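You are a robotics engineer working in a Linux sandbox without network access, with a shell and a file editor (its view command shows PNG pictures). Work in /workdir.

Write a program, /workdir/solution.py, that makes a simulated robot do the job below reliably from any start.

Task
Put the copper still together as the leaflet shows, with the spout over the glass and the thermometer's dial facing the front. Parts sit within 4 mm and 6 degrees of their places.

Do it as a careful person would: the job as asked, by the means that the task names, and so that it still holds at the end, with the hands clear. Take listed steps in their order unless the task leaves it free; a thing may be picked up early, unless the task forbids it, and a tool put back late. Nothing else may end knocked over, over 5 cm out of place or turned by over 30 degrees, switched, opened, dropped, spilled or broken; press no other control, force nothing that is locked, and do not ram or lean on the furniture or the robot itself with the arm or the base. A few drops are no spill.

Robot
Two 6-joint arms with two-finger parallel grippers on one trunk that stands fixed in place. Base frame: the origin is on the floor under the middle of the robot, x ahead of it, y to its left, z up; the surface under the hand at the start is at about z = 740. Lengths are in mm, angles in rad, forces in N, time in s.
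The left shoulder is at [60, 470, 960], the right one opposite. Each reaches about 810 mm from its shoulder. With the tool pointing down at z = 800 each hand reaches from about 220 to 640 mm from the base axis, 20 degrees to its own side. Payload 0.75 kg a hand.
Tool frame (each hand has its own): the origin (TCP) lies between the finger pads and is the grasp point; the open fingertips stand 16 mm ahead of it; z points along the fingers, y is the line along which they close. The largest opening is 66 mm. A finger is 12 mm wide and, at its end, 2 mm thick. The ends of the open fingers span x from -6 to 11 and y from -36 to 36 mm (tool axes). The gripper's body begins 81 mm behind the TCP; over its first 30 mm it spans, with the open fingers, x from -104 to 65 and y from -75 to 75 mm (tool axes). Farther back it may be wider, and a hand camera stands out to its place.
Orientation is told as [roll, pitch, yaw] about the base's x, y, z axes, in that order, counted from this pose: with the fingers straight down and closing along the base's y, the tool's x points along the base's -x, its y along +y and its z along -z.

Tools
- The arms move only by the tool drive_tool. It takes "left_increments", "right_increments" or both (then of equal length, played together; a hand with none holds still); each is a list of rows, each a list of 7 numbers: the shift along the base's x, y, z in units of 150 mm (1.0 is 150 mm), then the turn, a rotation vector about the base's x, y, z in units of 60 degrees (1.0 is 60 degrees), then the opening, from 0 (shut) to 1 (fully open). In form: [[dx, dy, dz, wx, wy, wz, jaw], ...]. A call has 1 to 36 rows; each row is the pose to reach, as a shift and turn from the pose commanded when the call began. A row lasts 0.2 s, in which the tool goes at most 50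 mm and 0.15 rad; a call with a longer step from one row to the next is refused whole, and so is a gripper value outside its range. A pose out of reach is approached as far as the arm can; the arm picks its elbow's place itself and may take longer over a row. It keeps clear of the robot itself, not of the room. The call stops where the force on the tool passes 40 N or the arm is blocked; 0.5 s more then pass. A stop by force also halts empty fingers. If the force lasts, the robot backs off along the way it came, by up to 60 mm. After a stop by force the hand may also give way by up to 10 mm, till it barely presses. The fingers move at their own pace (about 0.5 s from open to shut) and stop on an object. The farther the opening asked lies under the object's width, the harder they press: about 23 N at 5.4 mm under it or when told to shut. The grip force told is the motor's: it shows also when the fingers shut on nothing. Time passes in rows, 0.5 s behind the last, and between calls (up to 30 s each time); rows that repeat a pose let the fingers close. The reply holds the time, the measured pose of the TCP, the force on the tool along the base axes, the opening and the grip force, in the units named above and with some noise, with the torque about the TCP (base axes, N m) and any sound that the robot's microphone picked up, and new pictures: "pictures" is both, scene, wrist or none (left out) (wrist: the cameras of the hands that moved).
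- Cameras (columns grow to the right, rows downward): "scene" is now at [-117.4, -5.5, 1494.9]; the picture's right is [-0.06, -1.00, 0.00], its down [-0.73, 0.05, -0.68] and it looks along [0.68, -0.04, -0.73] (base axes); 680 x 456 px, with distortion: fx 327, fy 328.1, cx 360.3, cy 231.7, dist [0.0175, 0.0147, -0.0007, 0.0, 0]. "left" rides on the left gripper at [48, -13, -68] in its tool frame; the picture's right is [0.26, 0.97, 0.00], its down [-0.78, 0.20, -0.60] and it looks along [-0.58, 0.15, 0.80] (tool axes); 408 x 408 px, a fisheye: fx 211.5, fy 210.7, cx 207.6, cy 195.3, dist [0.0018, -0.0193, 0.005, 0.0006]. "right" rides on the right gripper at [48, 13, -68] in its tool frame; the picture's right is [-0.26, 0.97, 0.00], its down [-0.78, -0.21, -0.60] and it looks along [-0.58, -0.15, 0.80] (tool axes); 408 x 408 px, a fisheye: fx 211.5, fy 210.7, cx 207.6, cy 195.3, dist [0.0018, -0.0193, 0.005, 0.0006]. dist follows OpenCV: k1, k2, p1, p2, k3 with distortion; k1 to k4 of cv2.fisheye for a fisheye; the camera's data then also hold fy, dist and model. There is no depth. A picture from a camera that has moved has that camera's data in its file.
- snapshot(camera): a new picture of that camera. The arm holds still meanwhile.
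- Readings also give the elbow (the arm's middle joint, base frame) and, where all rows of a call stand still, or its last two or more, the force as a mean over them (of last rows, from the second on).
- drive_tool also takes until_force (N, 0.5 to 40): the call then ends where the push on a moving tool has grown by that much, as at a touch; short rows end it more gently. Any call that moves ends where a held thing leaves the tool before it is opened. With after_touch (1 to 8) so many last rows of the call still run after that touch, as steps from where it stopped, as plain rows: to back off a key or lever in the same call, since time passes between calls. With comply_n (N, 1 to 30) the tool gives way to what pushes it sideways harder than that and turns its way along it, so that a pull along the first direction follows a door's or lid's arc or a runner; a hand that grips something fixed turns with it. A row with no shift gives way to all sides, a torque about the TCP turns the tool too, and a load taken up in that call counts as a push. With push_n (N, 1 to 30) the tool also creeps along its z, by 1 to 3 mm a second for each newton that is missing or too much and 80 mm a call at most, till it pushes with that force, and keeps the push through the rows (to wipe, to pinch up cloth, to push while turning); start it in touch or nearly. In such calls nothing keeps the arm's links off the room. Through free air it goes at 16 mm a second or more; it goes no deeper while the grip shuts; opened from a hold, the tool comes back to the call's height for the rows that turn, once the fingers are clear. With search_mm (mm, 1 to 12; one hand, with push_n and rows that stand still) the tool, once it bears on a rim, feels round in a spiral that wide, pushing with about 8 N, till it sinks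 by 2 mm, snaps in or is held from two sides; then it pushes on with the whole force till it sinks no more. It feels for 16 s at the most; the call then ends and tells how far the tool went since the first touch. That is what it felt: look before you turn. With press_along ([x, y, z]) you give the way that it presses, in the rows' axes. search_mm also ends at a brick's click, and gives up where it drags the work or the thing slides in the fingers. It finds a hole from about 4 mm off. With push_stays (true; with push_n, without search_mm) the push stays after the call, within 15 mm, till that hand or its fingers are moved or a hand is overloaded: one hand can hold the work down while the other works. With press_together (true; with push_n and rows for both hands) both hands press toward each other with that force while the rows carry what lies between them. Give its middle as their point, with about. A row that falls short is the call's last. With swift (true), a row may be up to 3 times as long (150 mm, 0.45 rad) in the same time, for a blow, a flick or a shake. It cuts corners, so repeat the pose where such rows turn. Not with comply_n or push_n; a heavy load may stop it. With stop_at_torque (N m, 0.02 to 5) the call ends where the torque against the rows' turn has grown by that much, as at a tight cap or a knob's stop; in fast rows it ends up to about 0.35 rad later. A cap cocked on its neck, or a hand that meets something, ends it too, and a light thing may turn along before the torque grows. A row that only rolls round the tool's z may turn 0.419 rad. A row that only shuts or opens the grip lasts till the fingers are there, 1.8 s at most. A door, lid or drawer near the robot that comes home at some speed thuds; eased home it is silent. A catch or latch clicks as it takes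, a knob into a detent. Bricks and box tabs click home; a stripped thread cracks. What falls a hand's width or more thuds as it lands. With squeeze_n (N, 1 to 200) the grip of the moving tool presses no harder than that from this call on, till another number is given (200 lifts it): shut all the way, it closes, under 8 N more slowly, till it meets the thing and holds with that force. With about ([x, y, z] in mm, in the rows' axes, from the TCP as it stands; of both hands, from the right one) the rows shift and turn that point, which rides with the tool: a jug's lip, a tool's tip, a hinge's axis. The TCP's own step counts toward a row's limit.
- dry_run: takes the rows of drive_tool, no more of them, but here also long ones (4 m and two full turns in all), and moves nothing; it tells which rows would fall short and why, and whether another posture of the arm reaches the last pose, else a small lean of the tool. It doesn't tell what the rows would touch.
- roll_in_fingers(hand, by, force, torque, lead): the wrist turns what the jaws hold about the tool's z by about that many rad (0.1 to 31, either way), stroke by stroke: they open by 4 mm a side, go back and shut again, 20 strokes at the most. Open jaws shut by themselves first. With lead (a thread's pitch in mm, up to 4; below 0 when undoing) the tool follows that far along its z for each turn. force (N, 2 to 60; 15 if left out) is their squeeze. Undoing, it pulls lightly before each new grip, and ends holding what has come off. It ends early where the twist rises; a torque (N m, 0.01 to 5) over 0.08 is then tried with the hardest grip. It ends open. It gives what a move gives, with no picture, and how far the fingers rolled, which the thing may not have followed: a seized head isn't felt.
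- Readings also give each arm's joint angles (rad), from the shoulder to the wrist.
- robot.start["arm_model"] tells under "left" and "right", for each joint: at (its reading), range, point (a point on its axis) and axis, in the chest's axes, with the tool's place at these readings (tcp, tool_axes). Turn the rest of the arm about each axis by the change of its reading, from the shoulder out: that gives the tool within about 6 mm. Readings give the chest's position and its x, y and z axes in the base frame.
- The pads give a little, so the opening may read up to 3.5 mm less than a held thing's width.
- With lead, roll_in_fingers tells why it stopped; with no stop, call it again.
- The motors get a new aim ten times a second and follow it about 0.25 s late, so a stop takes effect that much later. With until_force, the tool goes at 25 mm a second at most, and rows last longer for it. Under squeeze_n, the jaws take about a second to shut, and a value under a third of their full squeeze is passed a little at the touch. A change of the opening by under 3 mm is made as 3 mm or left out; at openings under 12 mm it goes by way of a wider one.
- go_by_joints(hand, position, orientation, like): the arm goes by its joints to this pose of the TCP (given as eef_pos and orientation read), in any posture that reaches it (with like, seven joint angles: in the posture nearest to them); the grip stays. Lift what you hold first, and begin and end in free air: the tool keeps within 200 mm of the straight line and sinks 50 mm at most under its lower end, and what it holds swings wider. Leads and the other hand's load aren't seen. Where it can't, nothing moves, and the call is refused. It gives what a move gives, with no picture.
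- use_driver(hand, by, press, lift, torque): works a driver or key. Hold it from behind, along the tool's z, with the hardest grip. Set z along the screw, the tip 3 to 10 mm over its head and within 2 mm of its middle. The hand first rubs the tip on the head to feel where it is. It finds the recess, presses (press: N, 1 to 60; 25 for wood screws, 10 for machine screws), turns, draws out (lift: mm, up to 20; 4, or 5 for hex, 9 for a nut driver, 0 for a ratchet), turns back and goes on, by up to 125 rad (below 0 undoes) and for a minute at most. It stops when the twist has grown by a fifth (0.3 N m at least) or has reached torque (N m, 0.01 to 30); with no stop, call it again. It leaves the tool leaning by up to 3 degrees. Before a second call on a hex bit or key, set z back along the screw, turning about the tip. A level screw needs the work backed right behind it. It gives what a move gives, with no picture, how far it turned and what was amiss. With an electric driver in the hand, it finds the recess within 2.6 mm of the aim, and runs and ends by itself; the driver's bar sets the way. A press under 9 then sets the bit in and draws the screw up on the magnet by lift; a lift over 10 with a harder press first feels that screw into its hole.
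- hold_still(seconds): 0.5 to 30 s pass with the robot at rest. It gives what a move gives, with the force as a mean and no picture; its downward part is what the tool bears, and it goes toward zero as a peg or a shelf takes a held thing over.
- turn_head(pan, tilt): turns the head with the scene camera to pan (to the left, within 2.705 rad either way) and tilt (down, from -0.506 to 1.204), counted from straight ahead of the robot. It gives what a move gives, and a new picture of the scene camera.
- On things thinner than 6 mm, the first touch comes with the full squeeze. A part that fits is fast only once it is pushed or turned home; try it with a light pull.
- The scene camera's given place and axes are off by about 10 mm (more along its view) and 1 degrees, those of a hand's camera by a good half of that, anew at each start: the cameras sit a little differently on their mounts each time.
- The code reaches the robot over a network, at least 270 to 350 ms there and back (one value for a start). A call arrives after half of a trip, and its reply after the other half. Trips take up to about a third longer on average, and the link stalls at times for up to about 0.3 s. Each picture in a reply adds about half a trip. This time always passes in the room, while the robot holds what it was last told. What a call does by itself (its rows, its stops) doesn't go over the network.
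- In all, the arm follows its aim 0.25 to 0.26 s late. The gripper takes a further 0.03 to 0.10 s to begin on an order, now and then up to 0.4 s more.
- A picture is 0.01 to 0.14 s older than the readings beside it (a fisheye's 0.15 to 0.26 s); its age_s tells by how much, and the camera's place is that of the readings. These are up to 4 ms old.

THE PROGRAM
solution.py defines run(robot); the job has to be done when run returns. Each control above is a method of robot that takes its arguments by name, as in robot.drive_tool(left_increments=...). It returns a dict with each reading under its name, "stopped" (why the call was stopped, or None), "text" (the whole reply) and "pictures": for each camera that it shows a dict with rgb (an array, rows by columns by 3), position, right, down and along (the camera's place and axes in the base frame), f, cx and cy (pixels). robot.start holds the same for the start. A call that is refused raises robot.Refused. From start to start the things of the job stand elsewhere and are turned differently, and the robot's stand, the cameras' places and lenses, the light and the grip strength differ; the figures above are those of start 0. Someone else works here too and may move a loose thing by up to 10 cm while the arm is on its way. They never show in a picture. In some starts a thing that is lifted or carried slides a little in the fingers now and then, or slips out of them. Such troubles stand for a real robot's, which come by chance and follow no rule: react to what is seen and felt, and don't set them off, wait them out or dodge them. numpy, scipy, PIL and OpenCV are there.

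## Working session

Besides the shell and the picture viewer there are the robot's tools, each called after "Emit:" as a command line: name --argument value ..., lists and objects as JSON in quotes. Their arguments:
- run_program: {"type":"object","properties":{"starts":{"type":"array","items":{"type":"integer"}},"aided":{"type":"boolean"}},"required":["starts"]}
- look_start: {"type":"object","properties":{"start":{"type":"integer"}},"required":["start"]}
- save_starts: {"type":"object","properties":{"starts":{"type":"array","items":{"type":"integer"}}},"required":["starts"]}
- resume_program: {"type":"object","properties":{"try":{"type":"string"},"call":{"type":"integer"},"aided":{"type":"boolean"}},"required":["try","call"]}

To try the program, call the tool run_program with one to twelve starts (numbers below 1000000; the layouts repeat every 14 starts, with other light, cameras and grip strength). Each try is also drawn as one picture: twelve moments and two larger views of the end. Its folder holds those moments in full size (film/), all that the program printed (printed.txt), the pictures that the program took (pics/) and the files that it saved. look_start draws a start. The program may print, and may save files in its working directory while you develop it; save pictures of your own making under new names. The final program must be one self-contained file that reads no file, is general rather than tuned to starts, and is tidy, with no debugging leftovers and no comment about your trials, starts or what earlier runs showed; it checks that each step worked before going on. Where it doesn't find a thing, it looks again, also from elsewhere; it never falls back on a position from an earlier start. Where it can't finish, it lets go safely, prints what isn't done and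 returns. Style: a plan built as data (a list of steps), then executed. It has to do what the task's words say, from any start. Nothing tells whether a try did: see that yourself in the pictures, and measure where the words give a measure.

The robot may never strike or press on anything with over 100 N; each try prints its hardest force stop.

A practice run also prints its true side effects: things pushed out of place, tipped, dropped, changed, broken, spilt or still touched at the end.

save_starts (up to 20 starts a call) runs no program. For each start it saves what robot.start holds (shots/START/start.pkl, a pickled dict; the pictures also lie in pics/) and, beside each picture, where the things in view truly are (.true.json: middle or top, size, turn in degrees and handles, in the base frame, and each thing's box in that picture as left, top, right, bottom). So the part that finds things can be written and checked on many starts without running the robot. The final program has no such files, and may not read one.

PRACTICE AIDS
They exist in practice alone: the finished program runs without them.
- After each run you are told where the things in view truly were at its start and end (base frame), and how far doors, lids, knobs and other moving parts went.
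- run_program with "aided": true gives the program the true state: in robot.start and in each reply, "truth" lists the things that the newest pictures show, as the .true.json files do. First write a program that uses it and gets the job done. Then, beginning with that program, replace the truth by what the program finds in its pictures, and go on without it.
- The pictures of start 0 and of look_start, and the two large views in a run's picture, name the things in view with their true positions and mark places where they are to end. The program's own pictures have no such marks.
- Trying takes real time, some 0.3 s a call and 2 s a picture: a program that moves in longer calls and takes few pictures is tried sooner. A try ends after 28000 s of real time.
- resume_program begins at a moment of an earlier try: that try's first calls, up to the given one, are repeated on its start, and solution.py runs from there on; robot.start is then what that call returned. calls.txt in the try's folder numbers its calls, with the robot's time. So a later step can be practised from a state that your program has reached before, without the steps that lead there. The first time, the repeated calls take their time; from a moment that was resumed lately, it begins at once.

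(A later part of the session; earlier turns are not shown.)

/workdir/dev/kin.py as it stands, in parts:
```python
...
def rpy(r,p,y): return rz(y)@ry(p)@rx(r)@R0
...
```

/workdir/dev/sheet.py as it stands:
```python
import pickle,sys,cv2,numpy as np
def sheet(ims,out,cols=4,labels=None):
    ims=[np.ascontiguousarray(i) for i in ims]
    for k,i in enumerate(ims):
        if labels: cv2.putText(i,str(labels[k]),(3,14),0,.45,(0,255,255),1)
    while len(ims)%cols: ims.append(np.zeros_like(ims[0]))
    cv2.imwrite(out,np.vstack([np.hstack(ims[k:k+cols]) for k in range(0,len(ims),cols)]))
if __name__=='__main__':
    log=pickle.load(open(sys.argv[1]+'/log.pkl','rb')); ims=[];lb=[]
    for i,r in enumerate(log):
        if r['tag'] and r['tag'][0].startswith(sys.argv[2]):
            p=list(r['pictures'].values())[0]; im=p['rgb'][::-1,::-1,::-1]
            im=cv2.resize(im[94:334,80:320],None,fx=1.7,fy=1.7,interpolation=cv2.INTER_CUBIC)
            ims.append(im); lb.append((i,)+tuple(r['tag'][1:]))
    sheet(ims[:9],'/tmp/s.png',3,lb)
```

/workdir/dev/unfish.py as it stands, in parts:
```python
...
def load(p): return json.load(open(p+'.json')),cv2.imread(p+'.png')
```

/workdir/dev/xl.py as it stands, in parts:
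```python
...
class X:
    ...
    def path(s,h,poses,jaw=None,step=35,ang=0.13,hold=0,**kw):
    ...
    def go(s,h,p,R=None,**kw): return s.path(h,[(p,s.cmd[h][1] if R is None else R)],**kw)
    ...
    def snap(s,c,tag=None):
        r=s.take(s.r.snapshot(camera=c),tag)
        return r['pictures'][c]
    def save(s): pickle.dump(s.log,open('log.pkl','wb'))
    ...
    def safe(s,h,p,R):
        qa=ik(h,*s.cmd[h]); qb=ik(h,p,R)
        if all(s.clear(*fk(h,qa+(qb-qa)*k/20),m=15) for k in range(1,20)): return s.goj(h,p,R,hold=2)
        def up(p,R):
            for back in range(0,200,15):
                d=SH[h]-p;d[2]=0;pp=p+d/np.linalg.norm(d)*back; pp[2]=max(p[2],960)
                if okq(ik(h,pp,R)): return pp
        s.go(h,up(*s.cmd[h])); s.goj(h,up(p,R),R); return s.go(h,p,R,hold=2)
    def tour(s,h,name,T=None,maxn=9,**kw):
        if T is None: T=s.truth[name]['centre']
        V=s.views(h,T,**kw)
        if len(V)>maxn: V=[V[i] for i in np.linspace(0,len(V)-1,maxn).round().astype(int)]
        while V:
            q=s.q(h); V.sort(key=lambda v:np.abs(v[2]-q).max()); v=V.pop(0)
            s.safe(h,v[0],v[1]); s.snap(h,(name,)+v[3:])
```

View /tmp/s1.png

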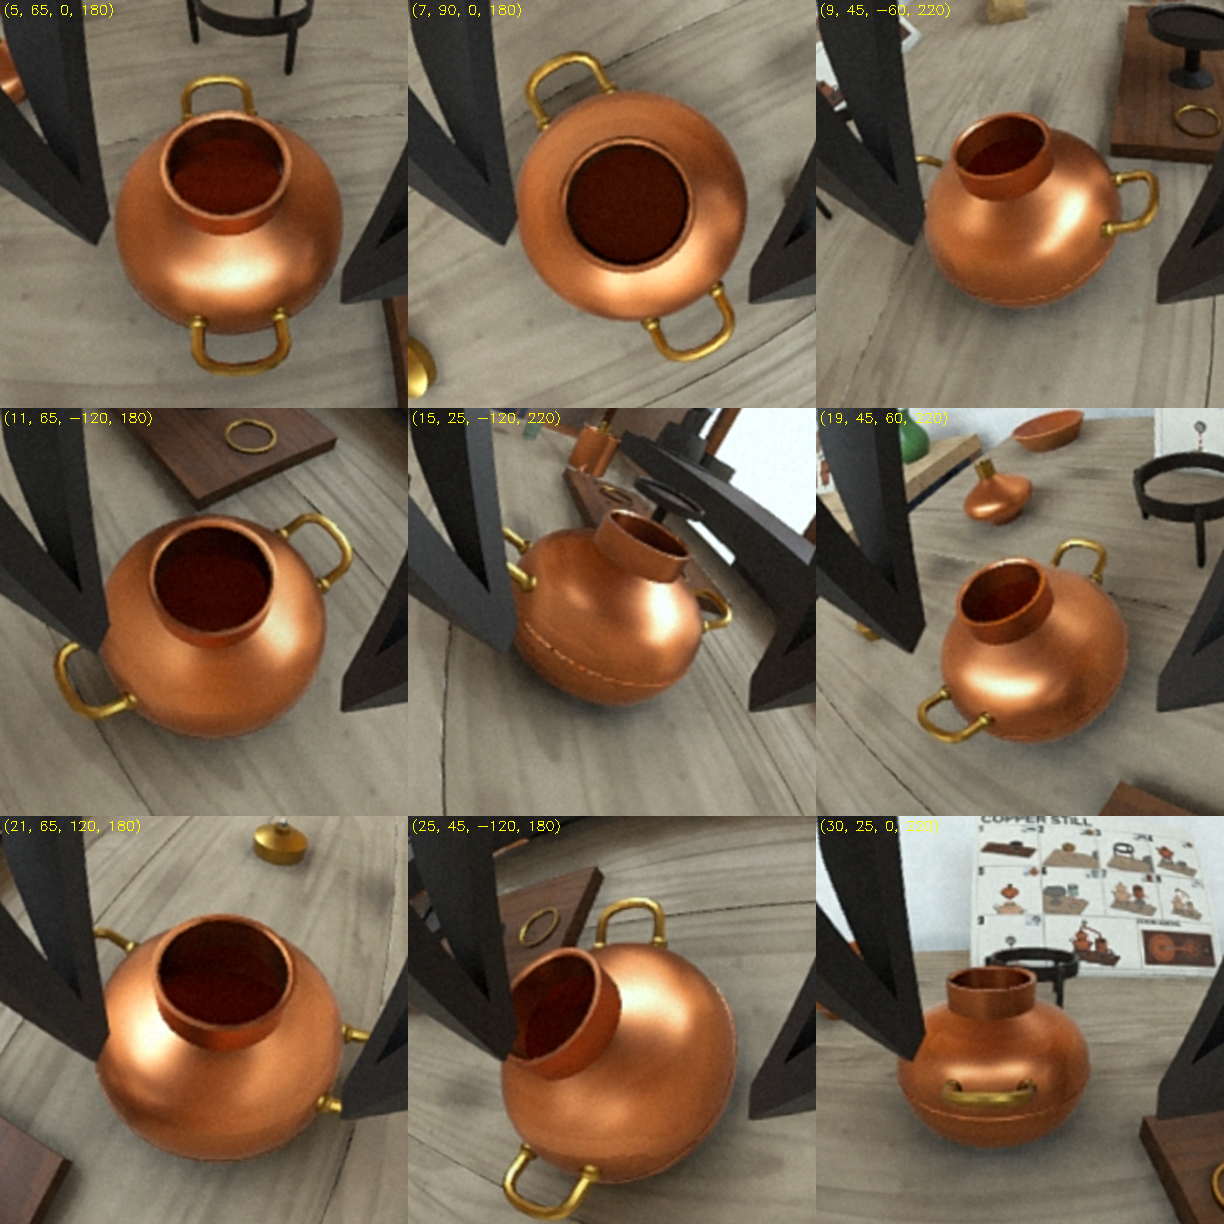

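View /tmp/s2.png

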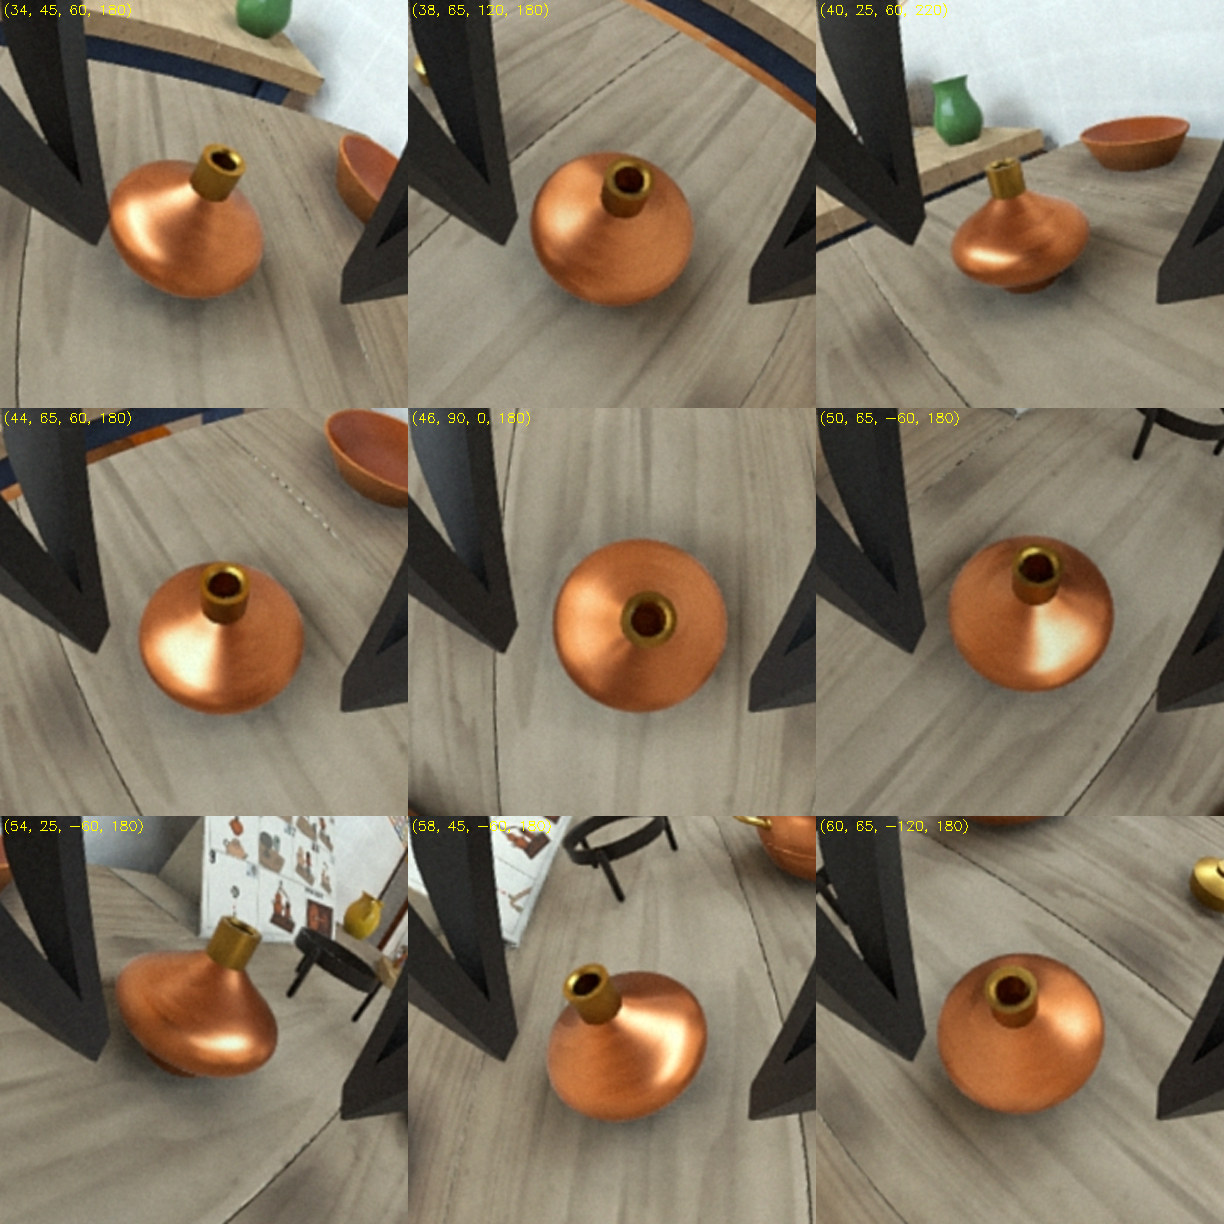

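View /workdir/runs/004_start5/film.png

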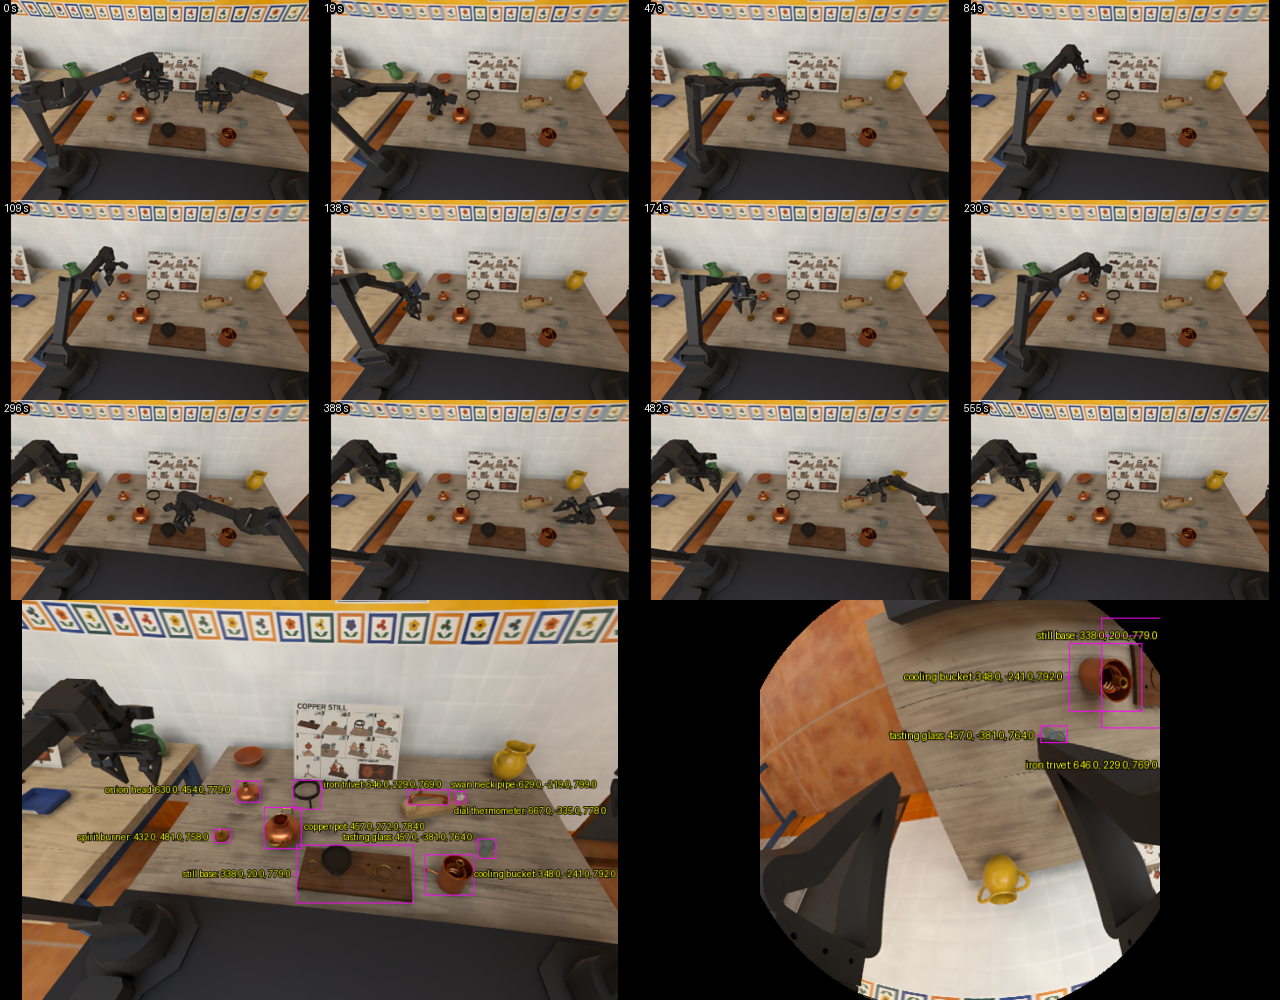

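```bash
cd /workdir; cat > dev/sheet2.py <<'E'
from sheet import *
log=pickle.load(open(sys.argv[1]+'/log.pkl','rb')); ims=[];lb=[]
half=int(sys.argv[3]); cols=int(sys.argv[4]); size=int(sys.argv[5])
for i,r in enumerate(log):
    if r['tag'] and any(r['tag'][0].startswith(a) for a in sys.argv[2].split(',')):
        p=list(r['pictures'].values())[0]; im=p['rgb'][::-1,::-1,::-1]
        im=cv2.resize(im[max(0,214-half):214+half,max(0,200-half):200+half],(size,size),interpolation=cv2.INTER_CUBIC)
        ims.append(im); lb.append((i,)+tuple(r['tag'][1:]))
sheet(ims,sys.argv[6],cols,lb)
E
cd dev; python3 sheet2.py ../runs/004_start5 spirit,iron 85 5 280 /tmp/s1.png; python3 sheet2.py ../runs/004_start5 still 170 5 300 /tmp/s2.png;  python3 sheet2.py ../runs/004_start5 cool 105 3 400 /tmp/s3.png
```

```text
(no output)
```

View /tmp/s1.png

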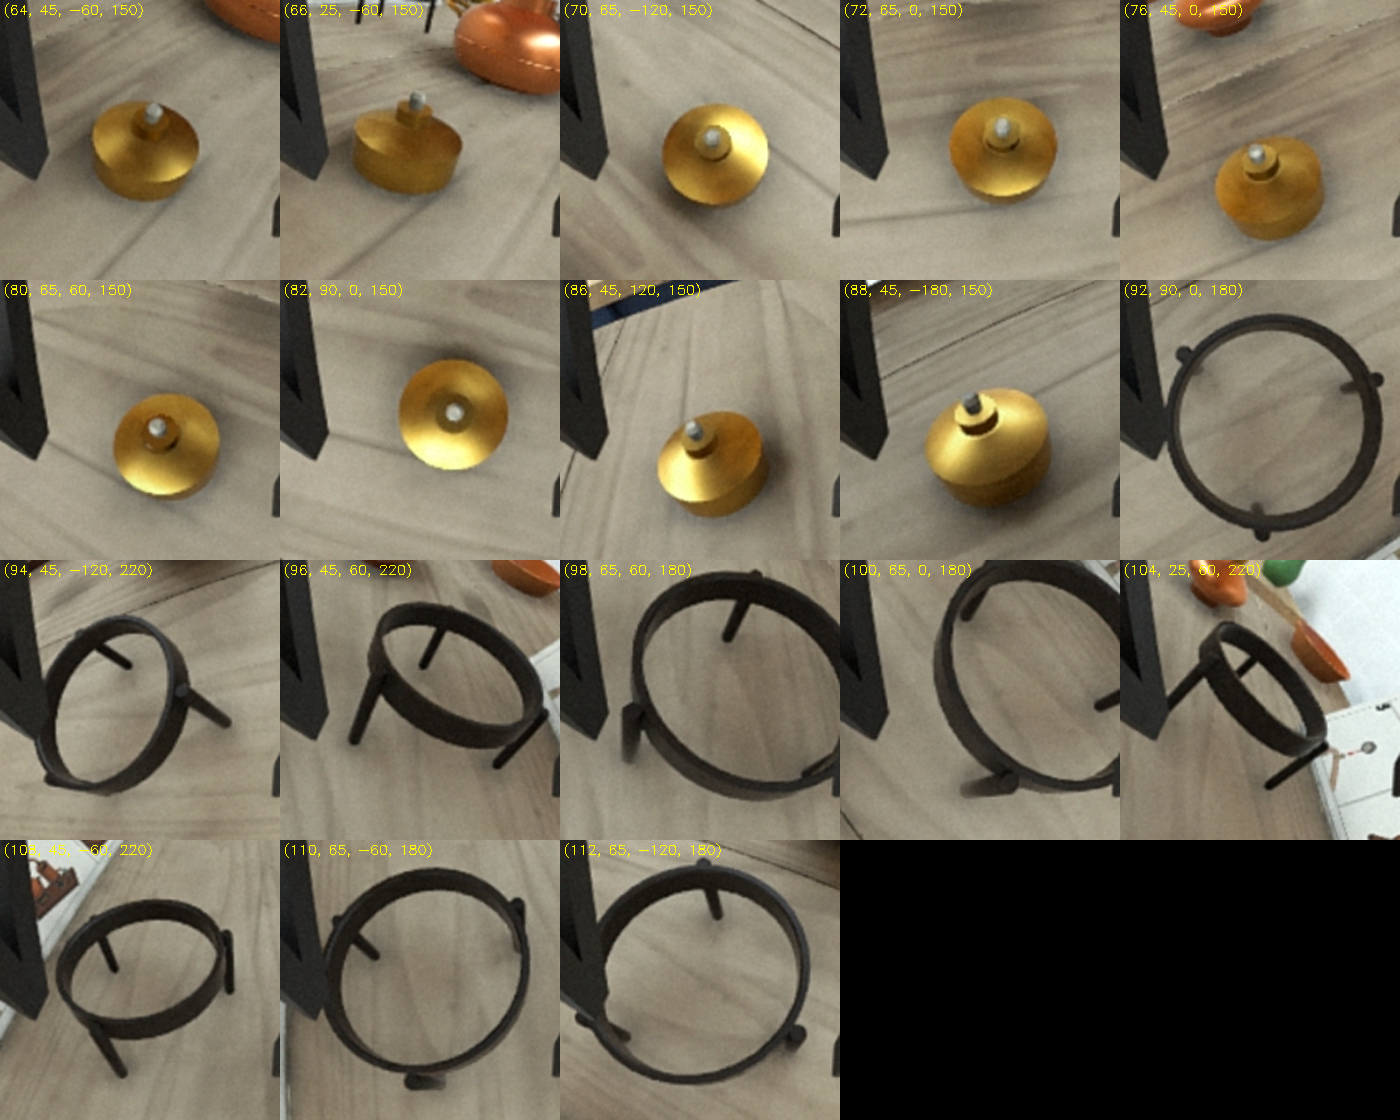

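View /tmp/s2.png

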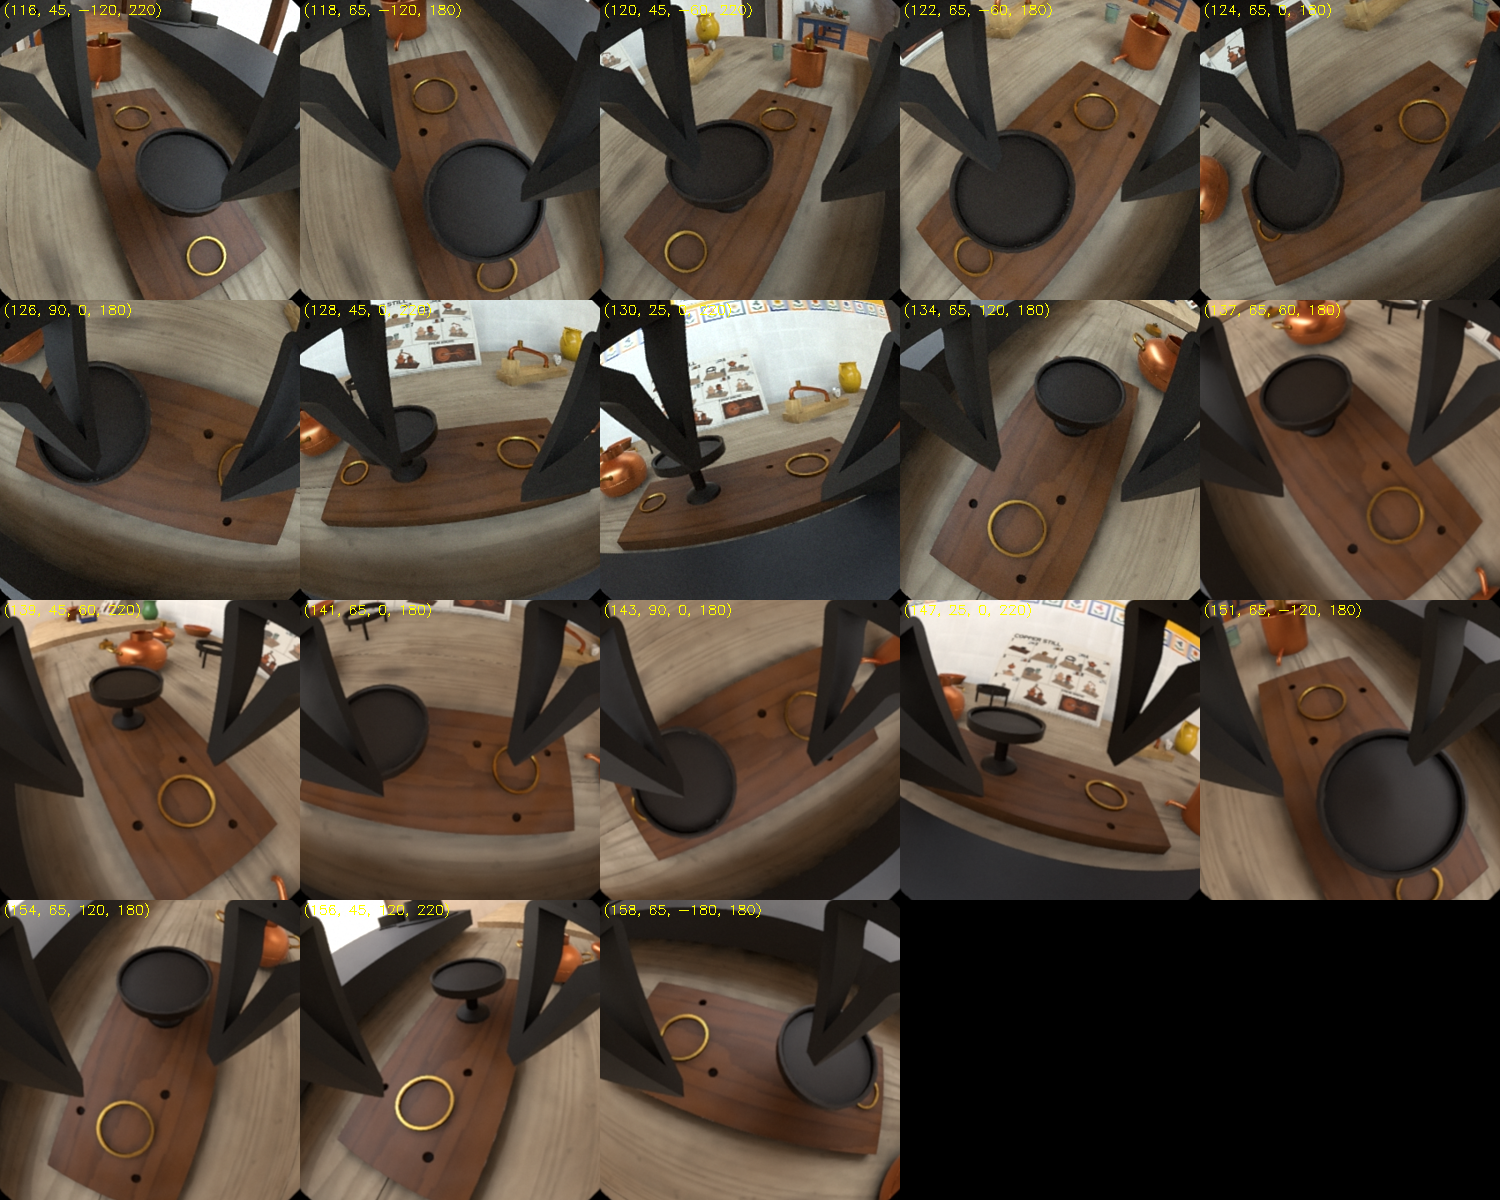

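View /tmp/s3.png

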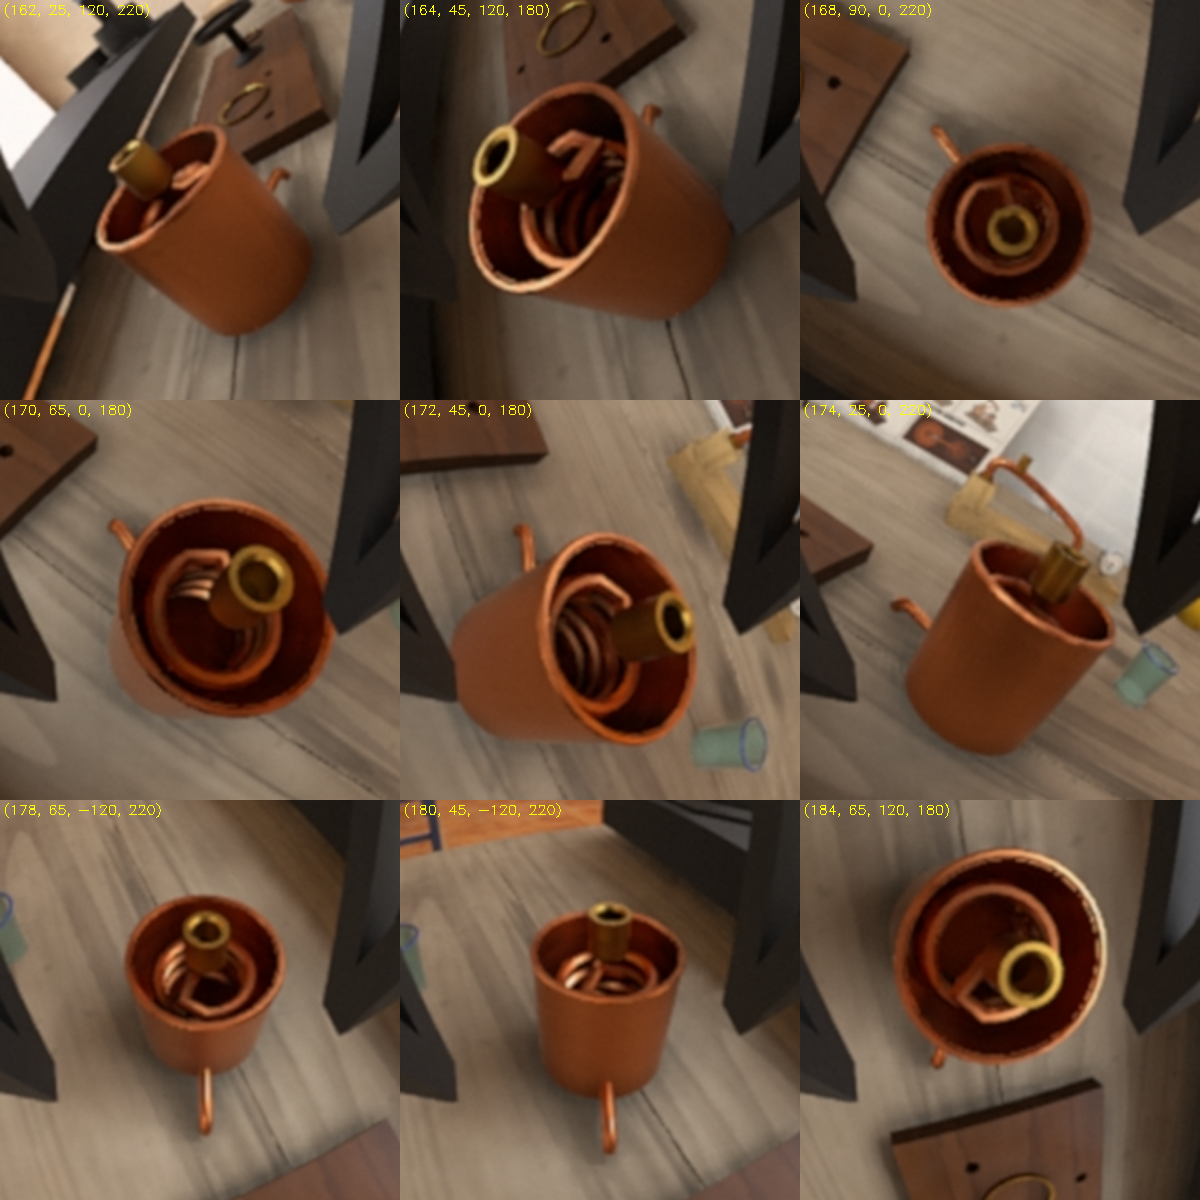

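```bash
cd /workdir/dev; python3 sheet2.py ../runs/004_start5 swan 130 3 440 /tmp/s1.png; python3 sheet2.py ../runs/004_start5 tast,dial 62 6 230 /tmp/s2.png
```

```text
(no output)
```

View /tmp/s1.png

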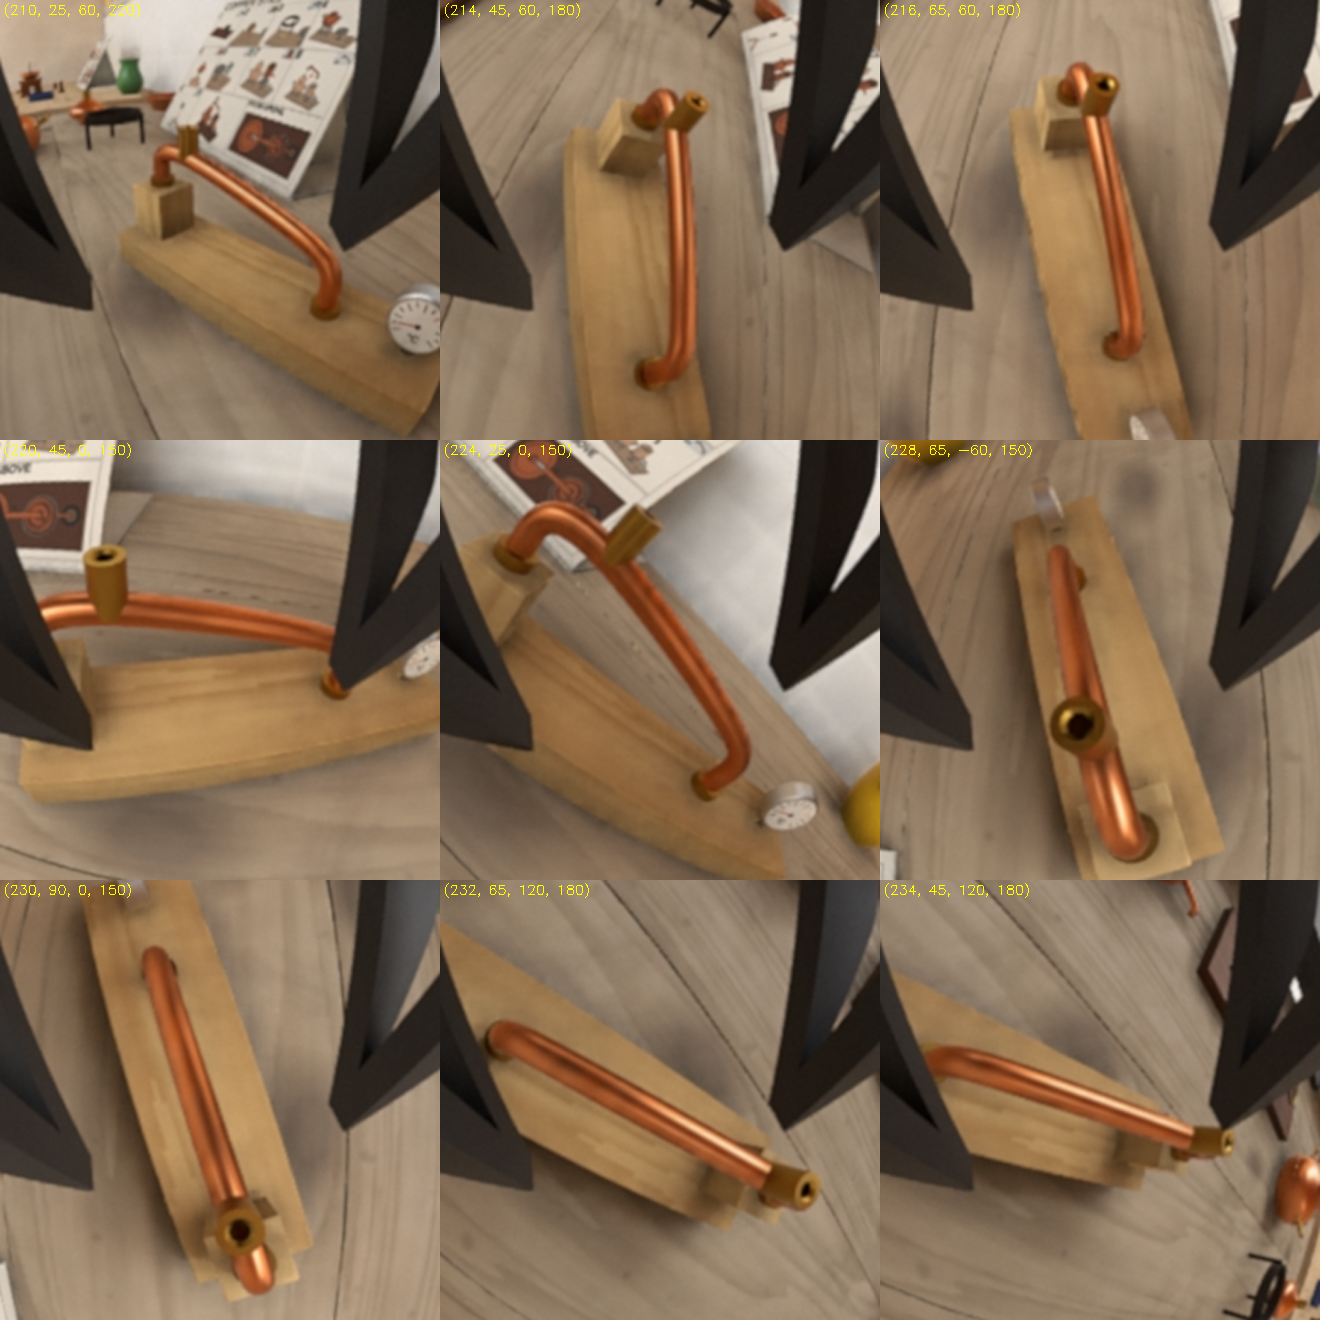

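View /tmp/s2.png

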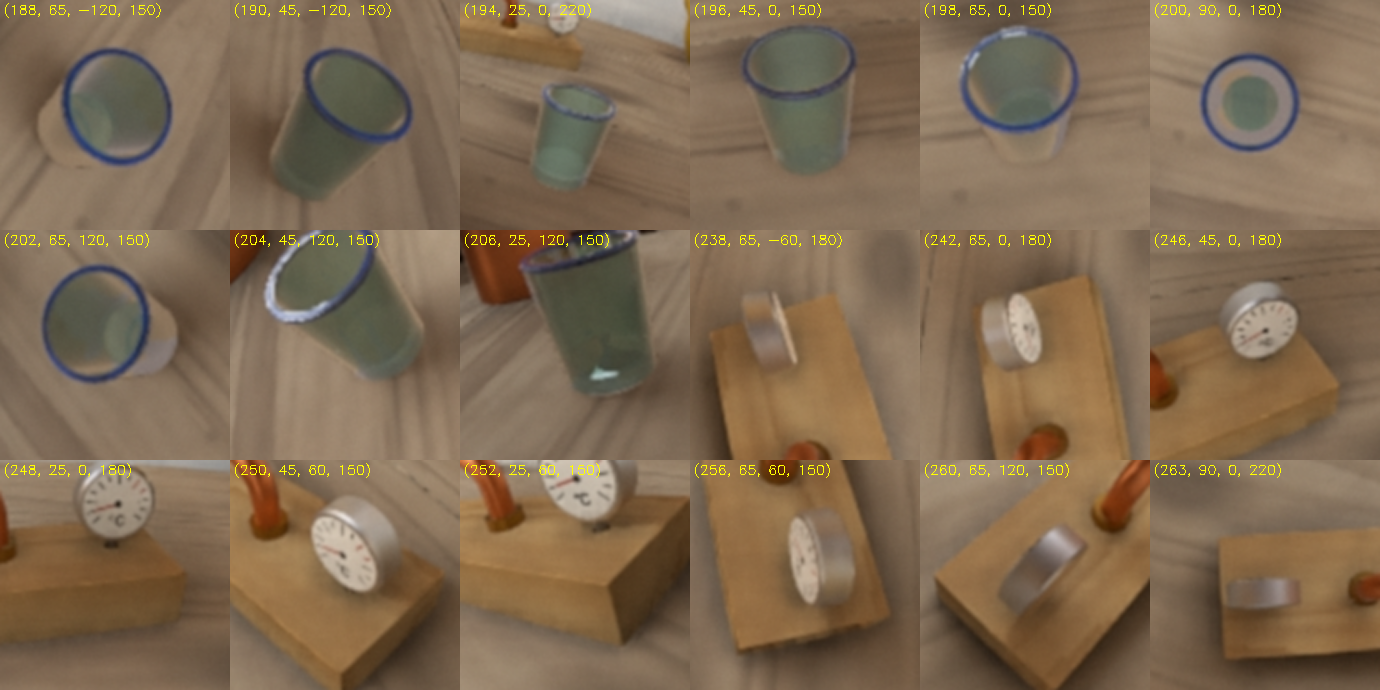

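```bash
cd /workdir
cat > solution.py <<'E'
import sys; sys.path.insert(0,'/workdir/dev')
from xl import *
def run(robot):
    x=X(robot)
    x.go('left',[330,520,1080],rpy(0,0,0))
    x.go('right',[330,-520,1080],rpy(0,0,0))
    x.snap('scene','clear')
    x.tour('right','dial thermometer',maxn=6); x.save()
    x.safe('right',np.array([380.,-420,1000]),rpy(0,0,0))
    b=x.truth['still base']
    if abs(b['yaw']-174)<2:
        x.go('right',[385,-110,950],jaw=0); x.go('right',[385,-110,825],hold=2)
        for y in (-60,-30,0,30,60):
            r=x.go('right',[385,y,825],step=8); print(y,r['right_eef_pos'],r['right_contact_force'])
        x.go('right',[385,30,825]); x.go('right',[385,30,980],jaw=1)
        x.snap('scene','pushed')
    else:
        for h in ('left','right'):
            x.go(h,[450,300*(1 if h=='left' else -1),1120],rpy(0,-75*D,0))
        for j in (1,.75,.5,.25,0):
            for h in ('left','right'):
                x.go(h,x.cmd[h][0],jaw=j,hold=4); x.snap(h,('jaw',j))
    x.save()
E
```

```text
(no output)
```

Emit:
run_program --starts '[2,3,4]' --aided true

```text
start 2: the program ran to its end; ended at 94 s after 49 calls; force stops 0; side effects: none; picture: runs/005_start2/film.png
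truly, at the start (base frame, mm): still base middle [452.0, -56.0, 779.0], turned 0.0 degrees; spirit burner middle [623.0, 147.0, 758.0], turned 140.0 degrees; iron trivet middle [526.0, 309.0, 769.0], turned 143.0 degrees; copper pot middle [322.0, 326.0, 784.0], turned -116.0 degrees; onion head middle [725.0, 322.0, 779.0], turned -59.0 degrees; tasting glass middle [404.0, -383.0, 764.0], turned -124.0 degrees; cooling bucket middle [445.0, -262.0, 792.0], turned 70.0 degrees; swan neck pipe middle [635.0, -257.0, 799.0], turned -80.0 degrees; dial thermometer middle [706.0, -367.0, 766.0], turned -138.0 degrees; pipe holder middle [640.0, -284.0, 770.0], turned -80.0 degrees
truly, at the end (base frame, mm): still base middle [452.0, -56.0, 779.0], turned 0.0 degrees; spirit burner middle [623.0, 147.0, 758.0], turned 140.0 degrees; iron trivet middle [526.0, 309.0, 769.0], turned 143.0 degrees; copper pot middle [322.0, 326.0, 784.0], turned -116.0 degrees; onion head middle [725.0, 322.0, 779.0], turned -59.0 degrees; tasting glass middle [404.0, -383.0, 764.0], turned -124.0 degrees; cooling bucket middle [445.0, -262.0, 792.0], turned 70.0 degrees; swan neck pipe middle [635.0, -257.0, 799.0], turned -80.0 degrees; dial thermometer middle [706.0, -367.0, 766.0], turned -138.0 degrees; pipe holder middle [640.0, -284.0, 770.0], turned -80.0 degrees

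start 3: the program ran to its end; ended at 68 s after 40 calls; force stops 0; side effects: none; picture: runs/005_start3/film.png
truly, at the start (base frame, mm): still base middle [481.0, 89.0, 779.0], turned 161.0 degrees; spirit burner middle [552.0, 271.0, 758.0], turned -162.0 degrees; iron trivet middle [581.0, 391.0, 769.0], turned 95.0 degrees; copper pot middle [315.0, 359.0, 784.0], turned -61.0 degrees; onion head middle [756.0, 501.0, 779.0], turned 84.0 degrees; tasting glass middle [500.0, -302.0, 764.0], turned -58.0 degrees; cooling bucket middle [457.0, -133.0, 792.0], turned 96.0 degrees; swan neck pipe middle [613.0, -203.0, 799.0], turned -93.0 degrees; dial thermometer middle [597.0, -479.0, 753.0], turned 87.0 degrees; pipe holder middle [612.0, -230.0, 770.0], turned -93.0 degrees
truly, at the end (base frame, mm): still base middle [481.0, 89.0, 779.0], turned 161.0 degrees; spirit burner middle [552.0, 271.0, 758.0], turned -162.0 degrees; iron trivet middle [581.0, 391.0, 769.0], turned 95.0 degrees; copper pot middle [315.0, 359.0, 784.0], turned -61.0 degrees; onion head middle [756.0, 501.0, 779.0], turned 84.0 degrees; tasting glass middle [500.0, -302.0, 764.0], turned -58.0 degrees; cooling bucket middle [457.0, -133.0, 792.0], turned 96.0 degrees; swan neck pipe middle [613.0, -203.0, 799.0], turned -93.0 degrees; dial thermometer middle [597.0, -479.0, 753.0], turned 87.0 degrees; pipe holder middle [612.0, -230.0, 770.0], turned -93.0 degrees

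start 4: the program ran to its end; ended at 60 s after 29 calls; force stops 0; side effects: none; picture: runs/005_start4/film.png
truly, at the start (base frame, mm): still base middle [446.0, -23.0, 779.0], turned 174.0 degrees; spirit burner middle [780.0, 299.0, 758.0], turned -91.0 degrees; iron trivet middle [656.0, 232.0, 769.0], turned -97.0 degrees; copper pot middle [482.0, 225.0, 784.0], turned -13.0 degrees; onion head middle [517.0, 395.0, 779.0], turned -128.0 degrees; tasting glass middle [539.0, -379.0, 764.0], turned -66.0 degrees; cooling bucket middle [516.0, -263.0, 792.0], turned 109.0 degrees; swan neck pipe middle [657.0, -292.0, 799.0], turned -92.0 degrees; dial thermometer middle [610.0, -480.0, 746.0], turned -95.0 degrees; pipe holder middle [656.0, -320.0, 770.0], turned -92.0 degrees
truly, at the end (base frame, mm): still base middle [466.0, 71.0, 779.0], turned 155.0 degrees; spirit burner middle [780.0, 299.0, 758.0], turned -91.0 degrees; iron trivet middle [656.0, 232.0, 769.0], turned -97.0 degrees; copper pot middle [482.0, 225.0, 784.0], turned -13.0 degrees; onion head middle [517.0, 395.0, 779.0], turned -128.0 degrees; tasting glass middle [539.0, -379.0, 764.0], turned -66.0 degrees; cooling bucket middle [516.0, -263.0, 792.0], turned 109.0 degrees; swan neck pipe middle [657.0, -292.0, 799.0], turned -92.0 degrees; dial thermometer middle [556.0, -454.0, 746.0], turned -95.0 degrees
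-60 [384.9, -64.8, 826.1] [-7.2, -9.4, 1.6]
-30 [389.9, -38.8, 833.1] [-6.5, -13.6, 8.9]
0 [391.7, -9.7, 834.5] [-6.4, -13.4, 8.2]
30 [393.8, 22.0, 834.7] [-6.9, -16.0, 8.5]
resync ['right hand out of reach, approached as far as the arm can: row 2 (row 2: joint 2 at its end (1 is at the shoulder); short by 6.0 mm and 0.0 rad)']
60 [392.8, 33.4, 834.9] [-2.3, -10.8, 7.4]
resync ['right hand out of reach, approached as far as the arm can: row 3 (row 3: the arm is stretched; short by 32.0 mm and 0.0 rad)']
```

```bash
cd /workdir; ls runs; ls -l --time-style=full-iso runs/*/log.pkl runs/*/solution.py
```

```text
002_start1
003_start1
004_start5
005_start2
005_start3
005_start4
-rw-r--r-- 1 agent agent  5417979 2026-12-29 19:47:12.297083091 +0000 runs/003_start1/log.pkl
-rw-r--r-- 1 agent agent     2209 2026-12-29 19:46:48.754620213 +0000 runs/003_start1/solution.py
-rw-r--r-- 1 agent agent 49532615 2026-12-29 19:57:37.237109450 +0000 runs/004_start5/log.pkl
-rw-r--r-- 1 agent agent      619 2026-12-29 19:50:09.781274078 +0000 runs/004_start5/solution.py
-rw-r--r-- 1 agent agent 11006201 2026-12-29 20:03:05.961123315 +0000 runs/005_start2/log.pkl
-rw-r--r-- 1 agent agent      976 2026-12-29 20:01:42.231990087 +0000 runs/005_start2/solution.py
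-rw-r--r-- 1 agent agent 10972690 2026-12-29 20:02:48.101122562 +0000 runs/005_start3/log.pkl
-rw-r--r-- 1 agent agent      976 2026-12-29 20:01:41.705089500 +0000 runs/005_start3/solution.py
-rw-r--r-- 1 agent agent  6882032 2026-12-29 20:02:40.717122251 +0000 runs/005_start4/log.pkl
-rw-r--r-- 1 agent agent      976 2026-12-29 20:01:41.910575167 +0000 runs/005_start4/solution.py
```

```bash
cd /workdir/dev; for s in 2 3 4; do python3 sheet2.py ../runs/005_start$s dial 55 6 220 /tmp/t$s.png; done; python3 sheet2.py ../runs/005_start2 jaw 200 5 264 /tmp/t5.png; python3 -c "
import cv2,numpy as np
cv2.imwrite('/tmp/s1.png',np.vstack([cv2.imread(f'/tmp/t{s}.png') for s in (2,3,4,5)]))"
```

```text
(no output)
```

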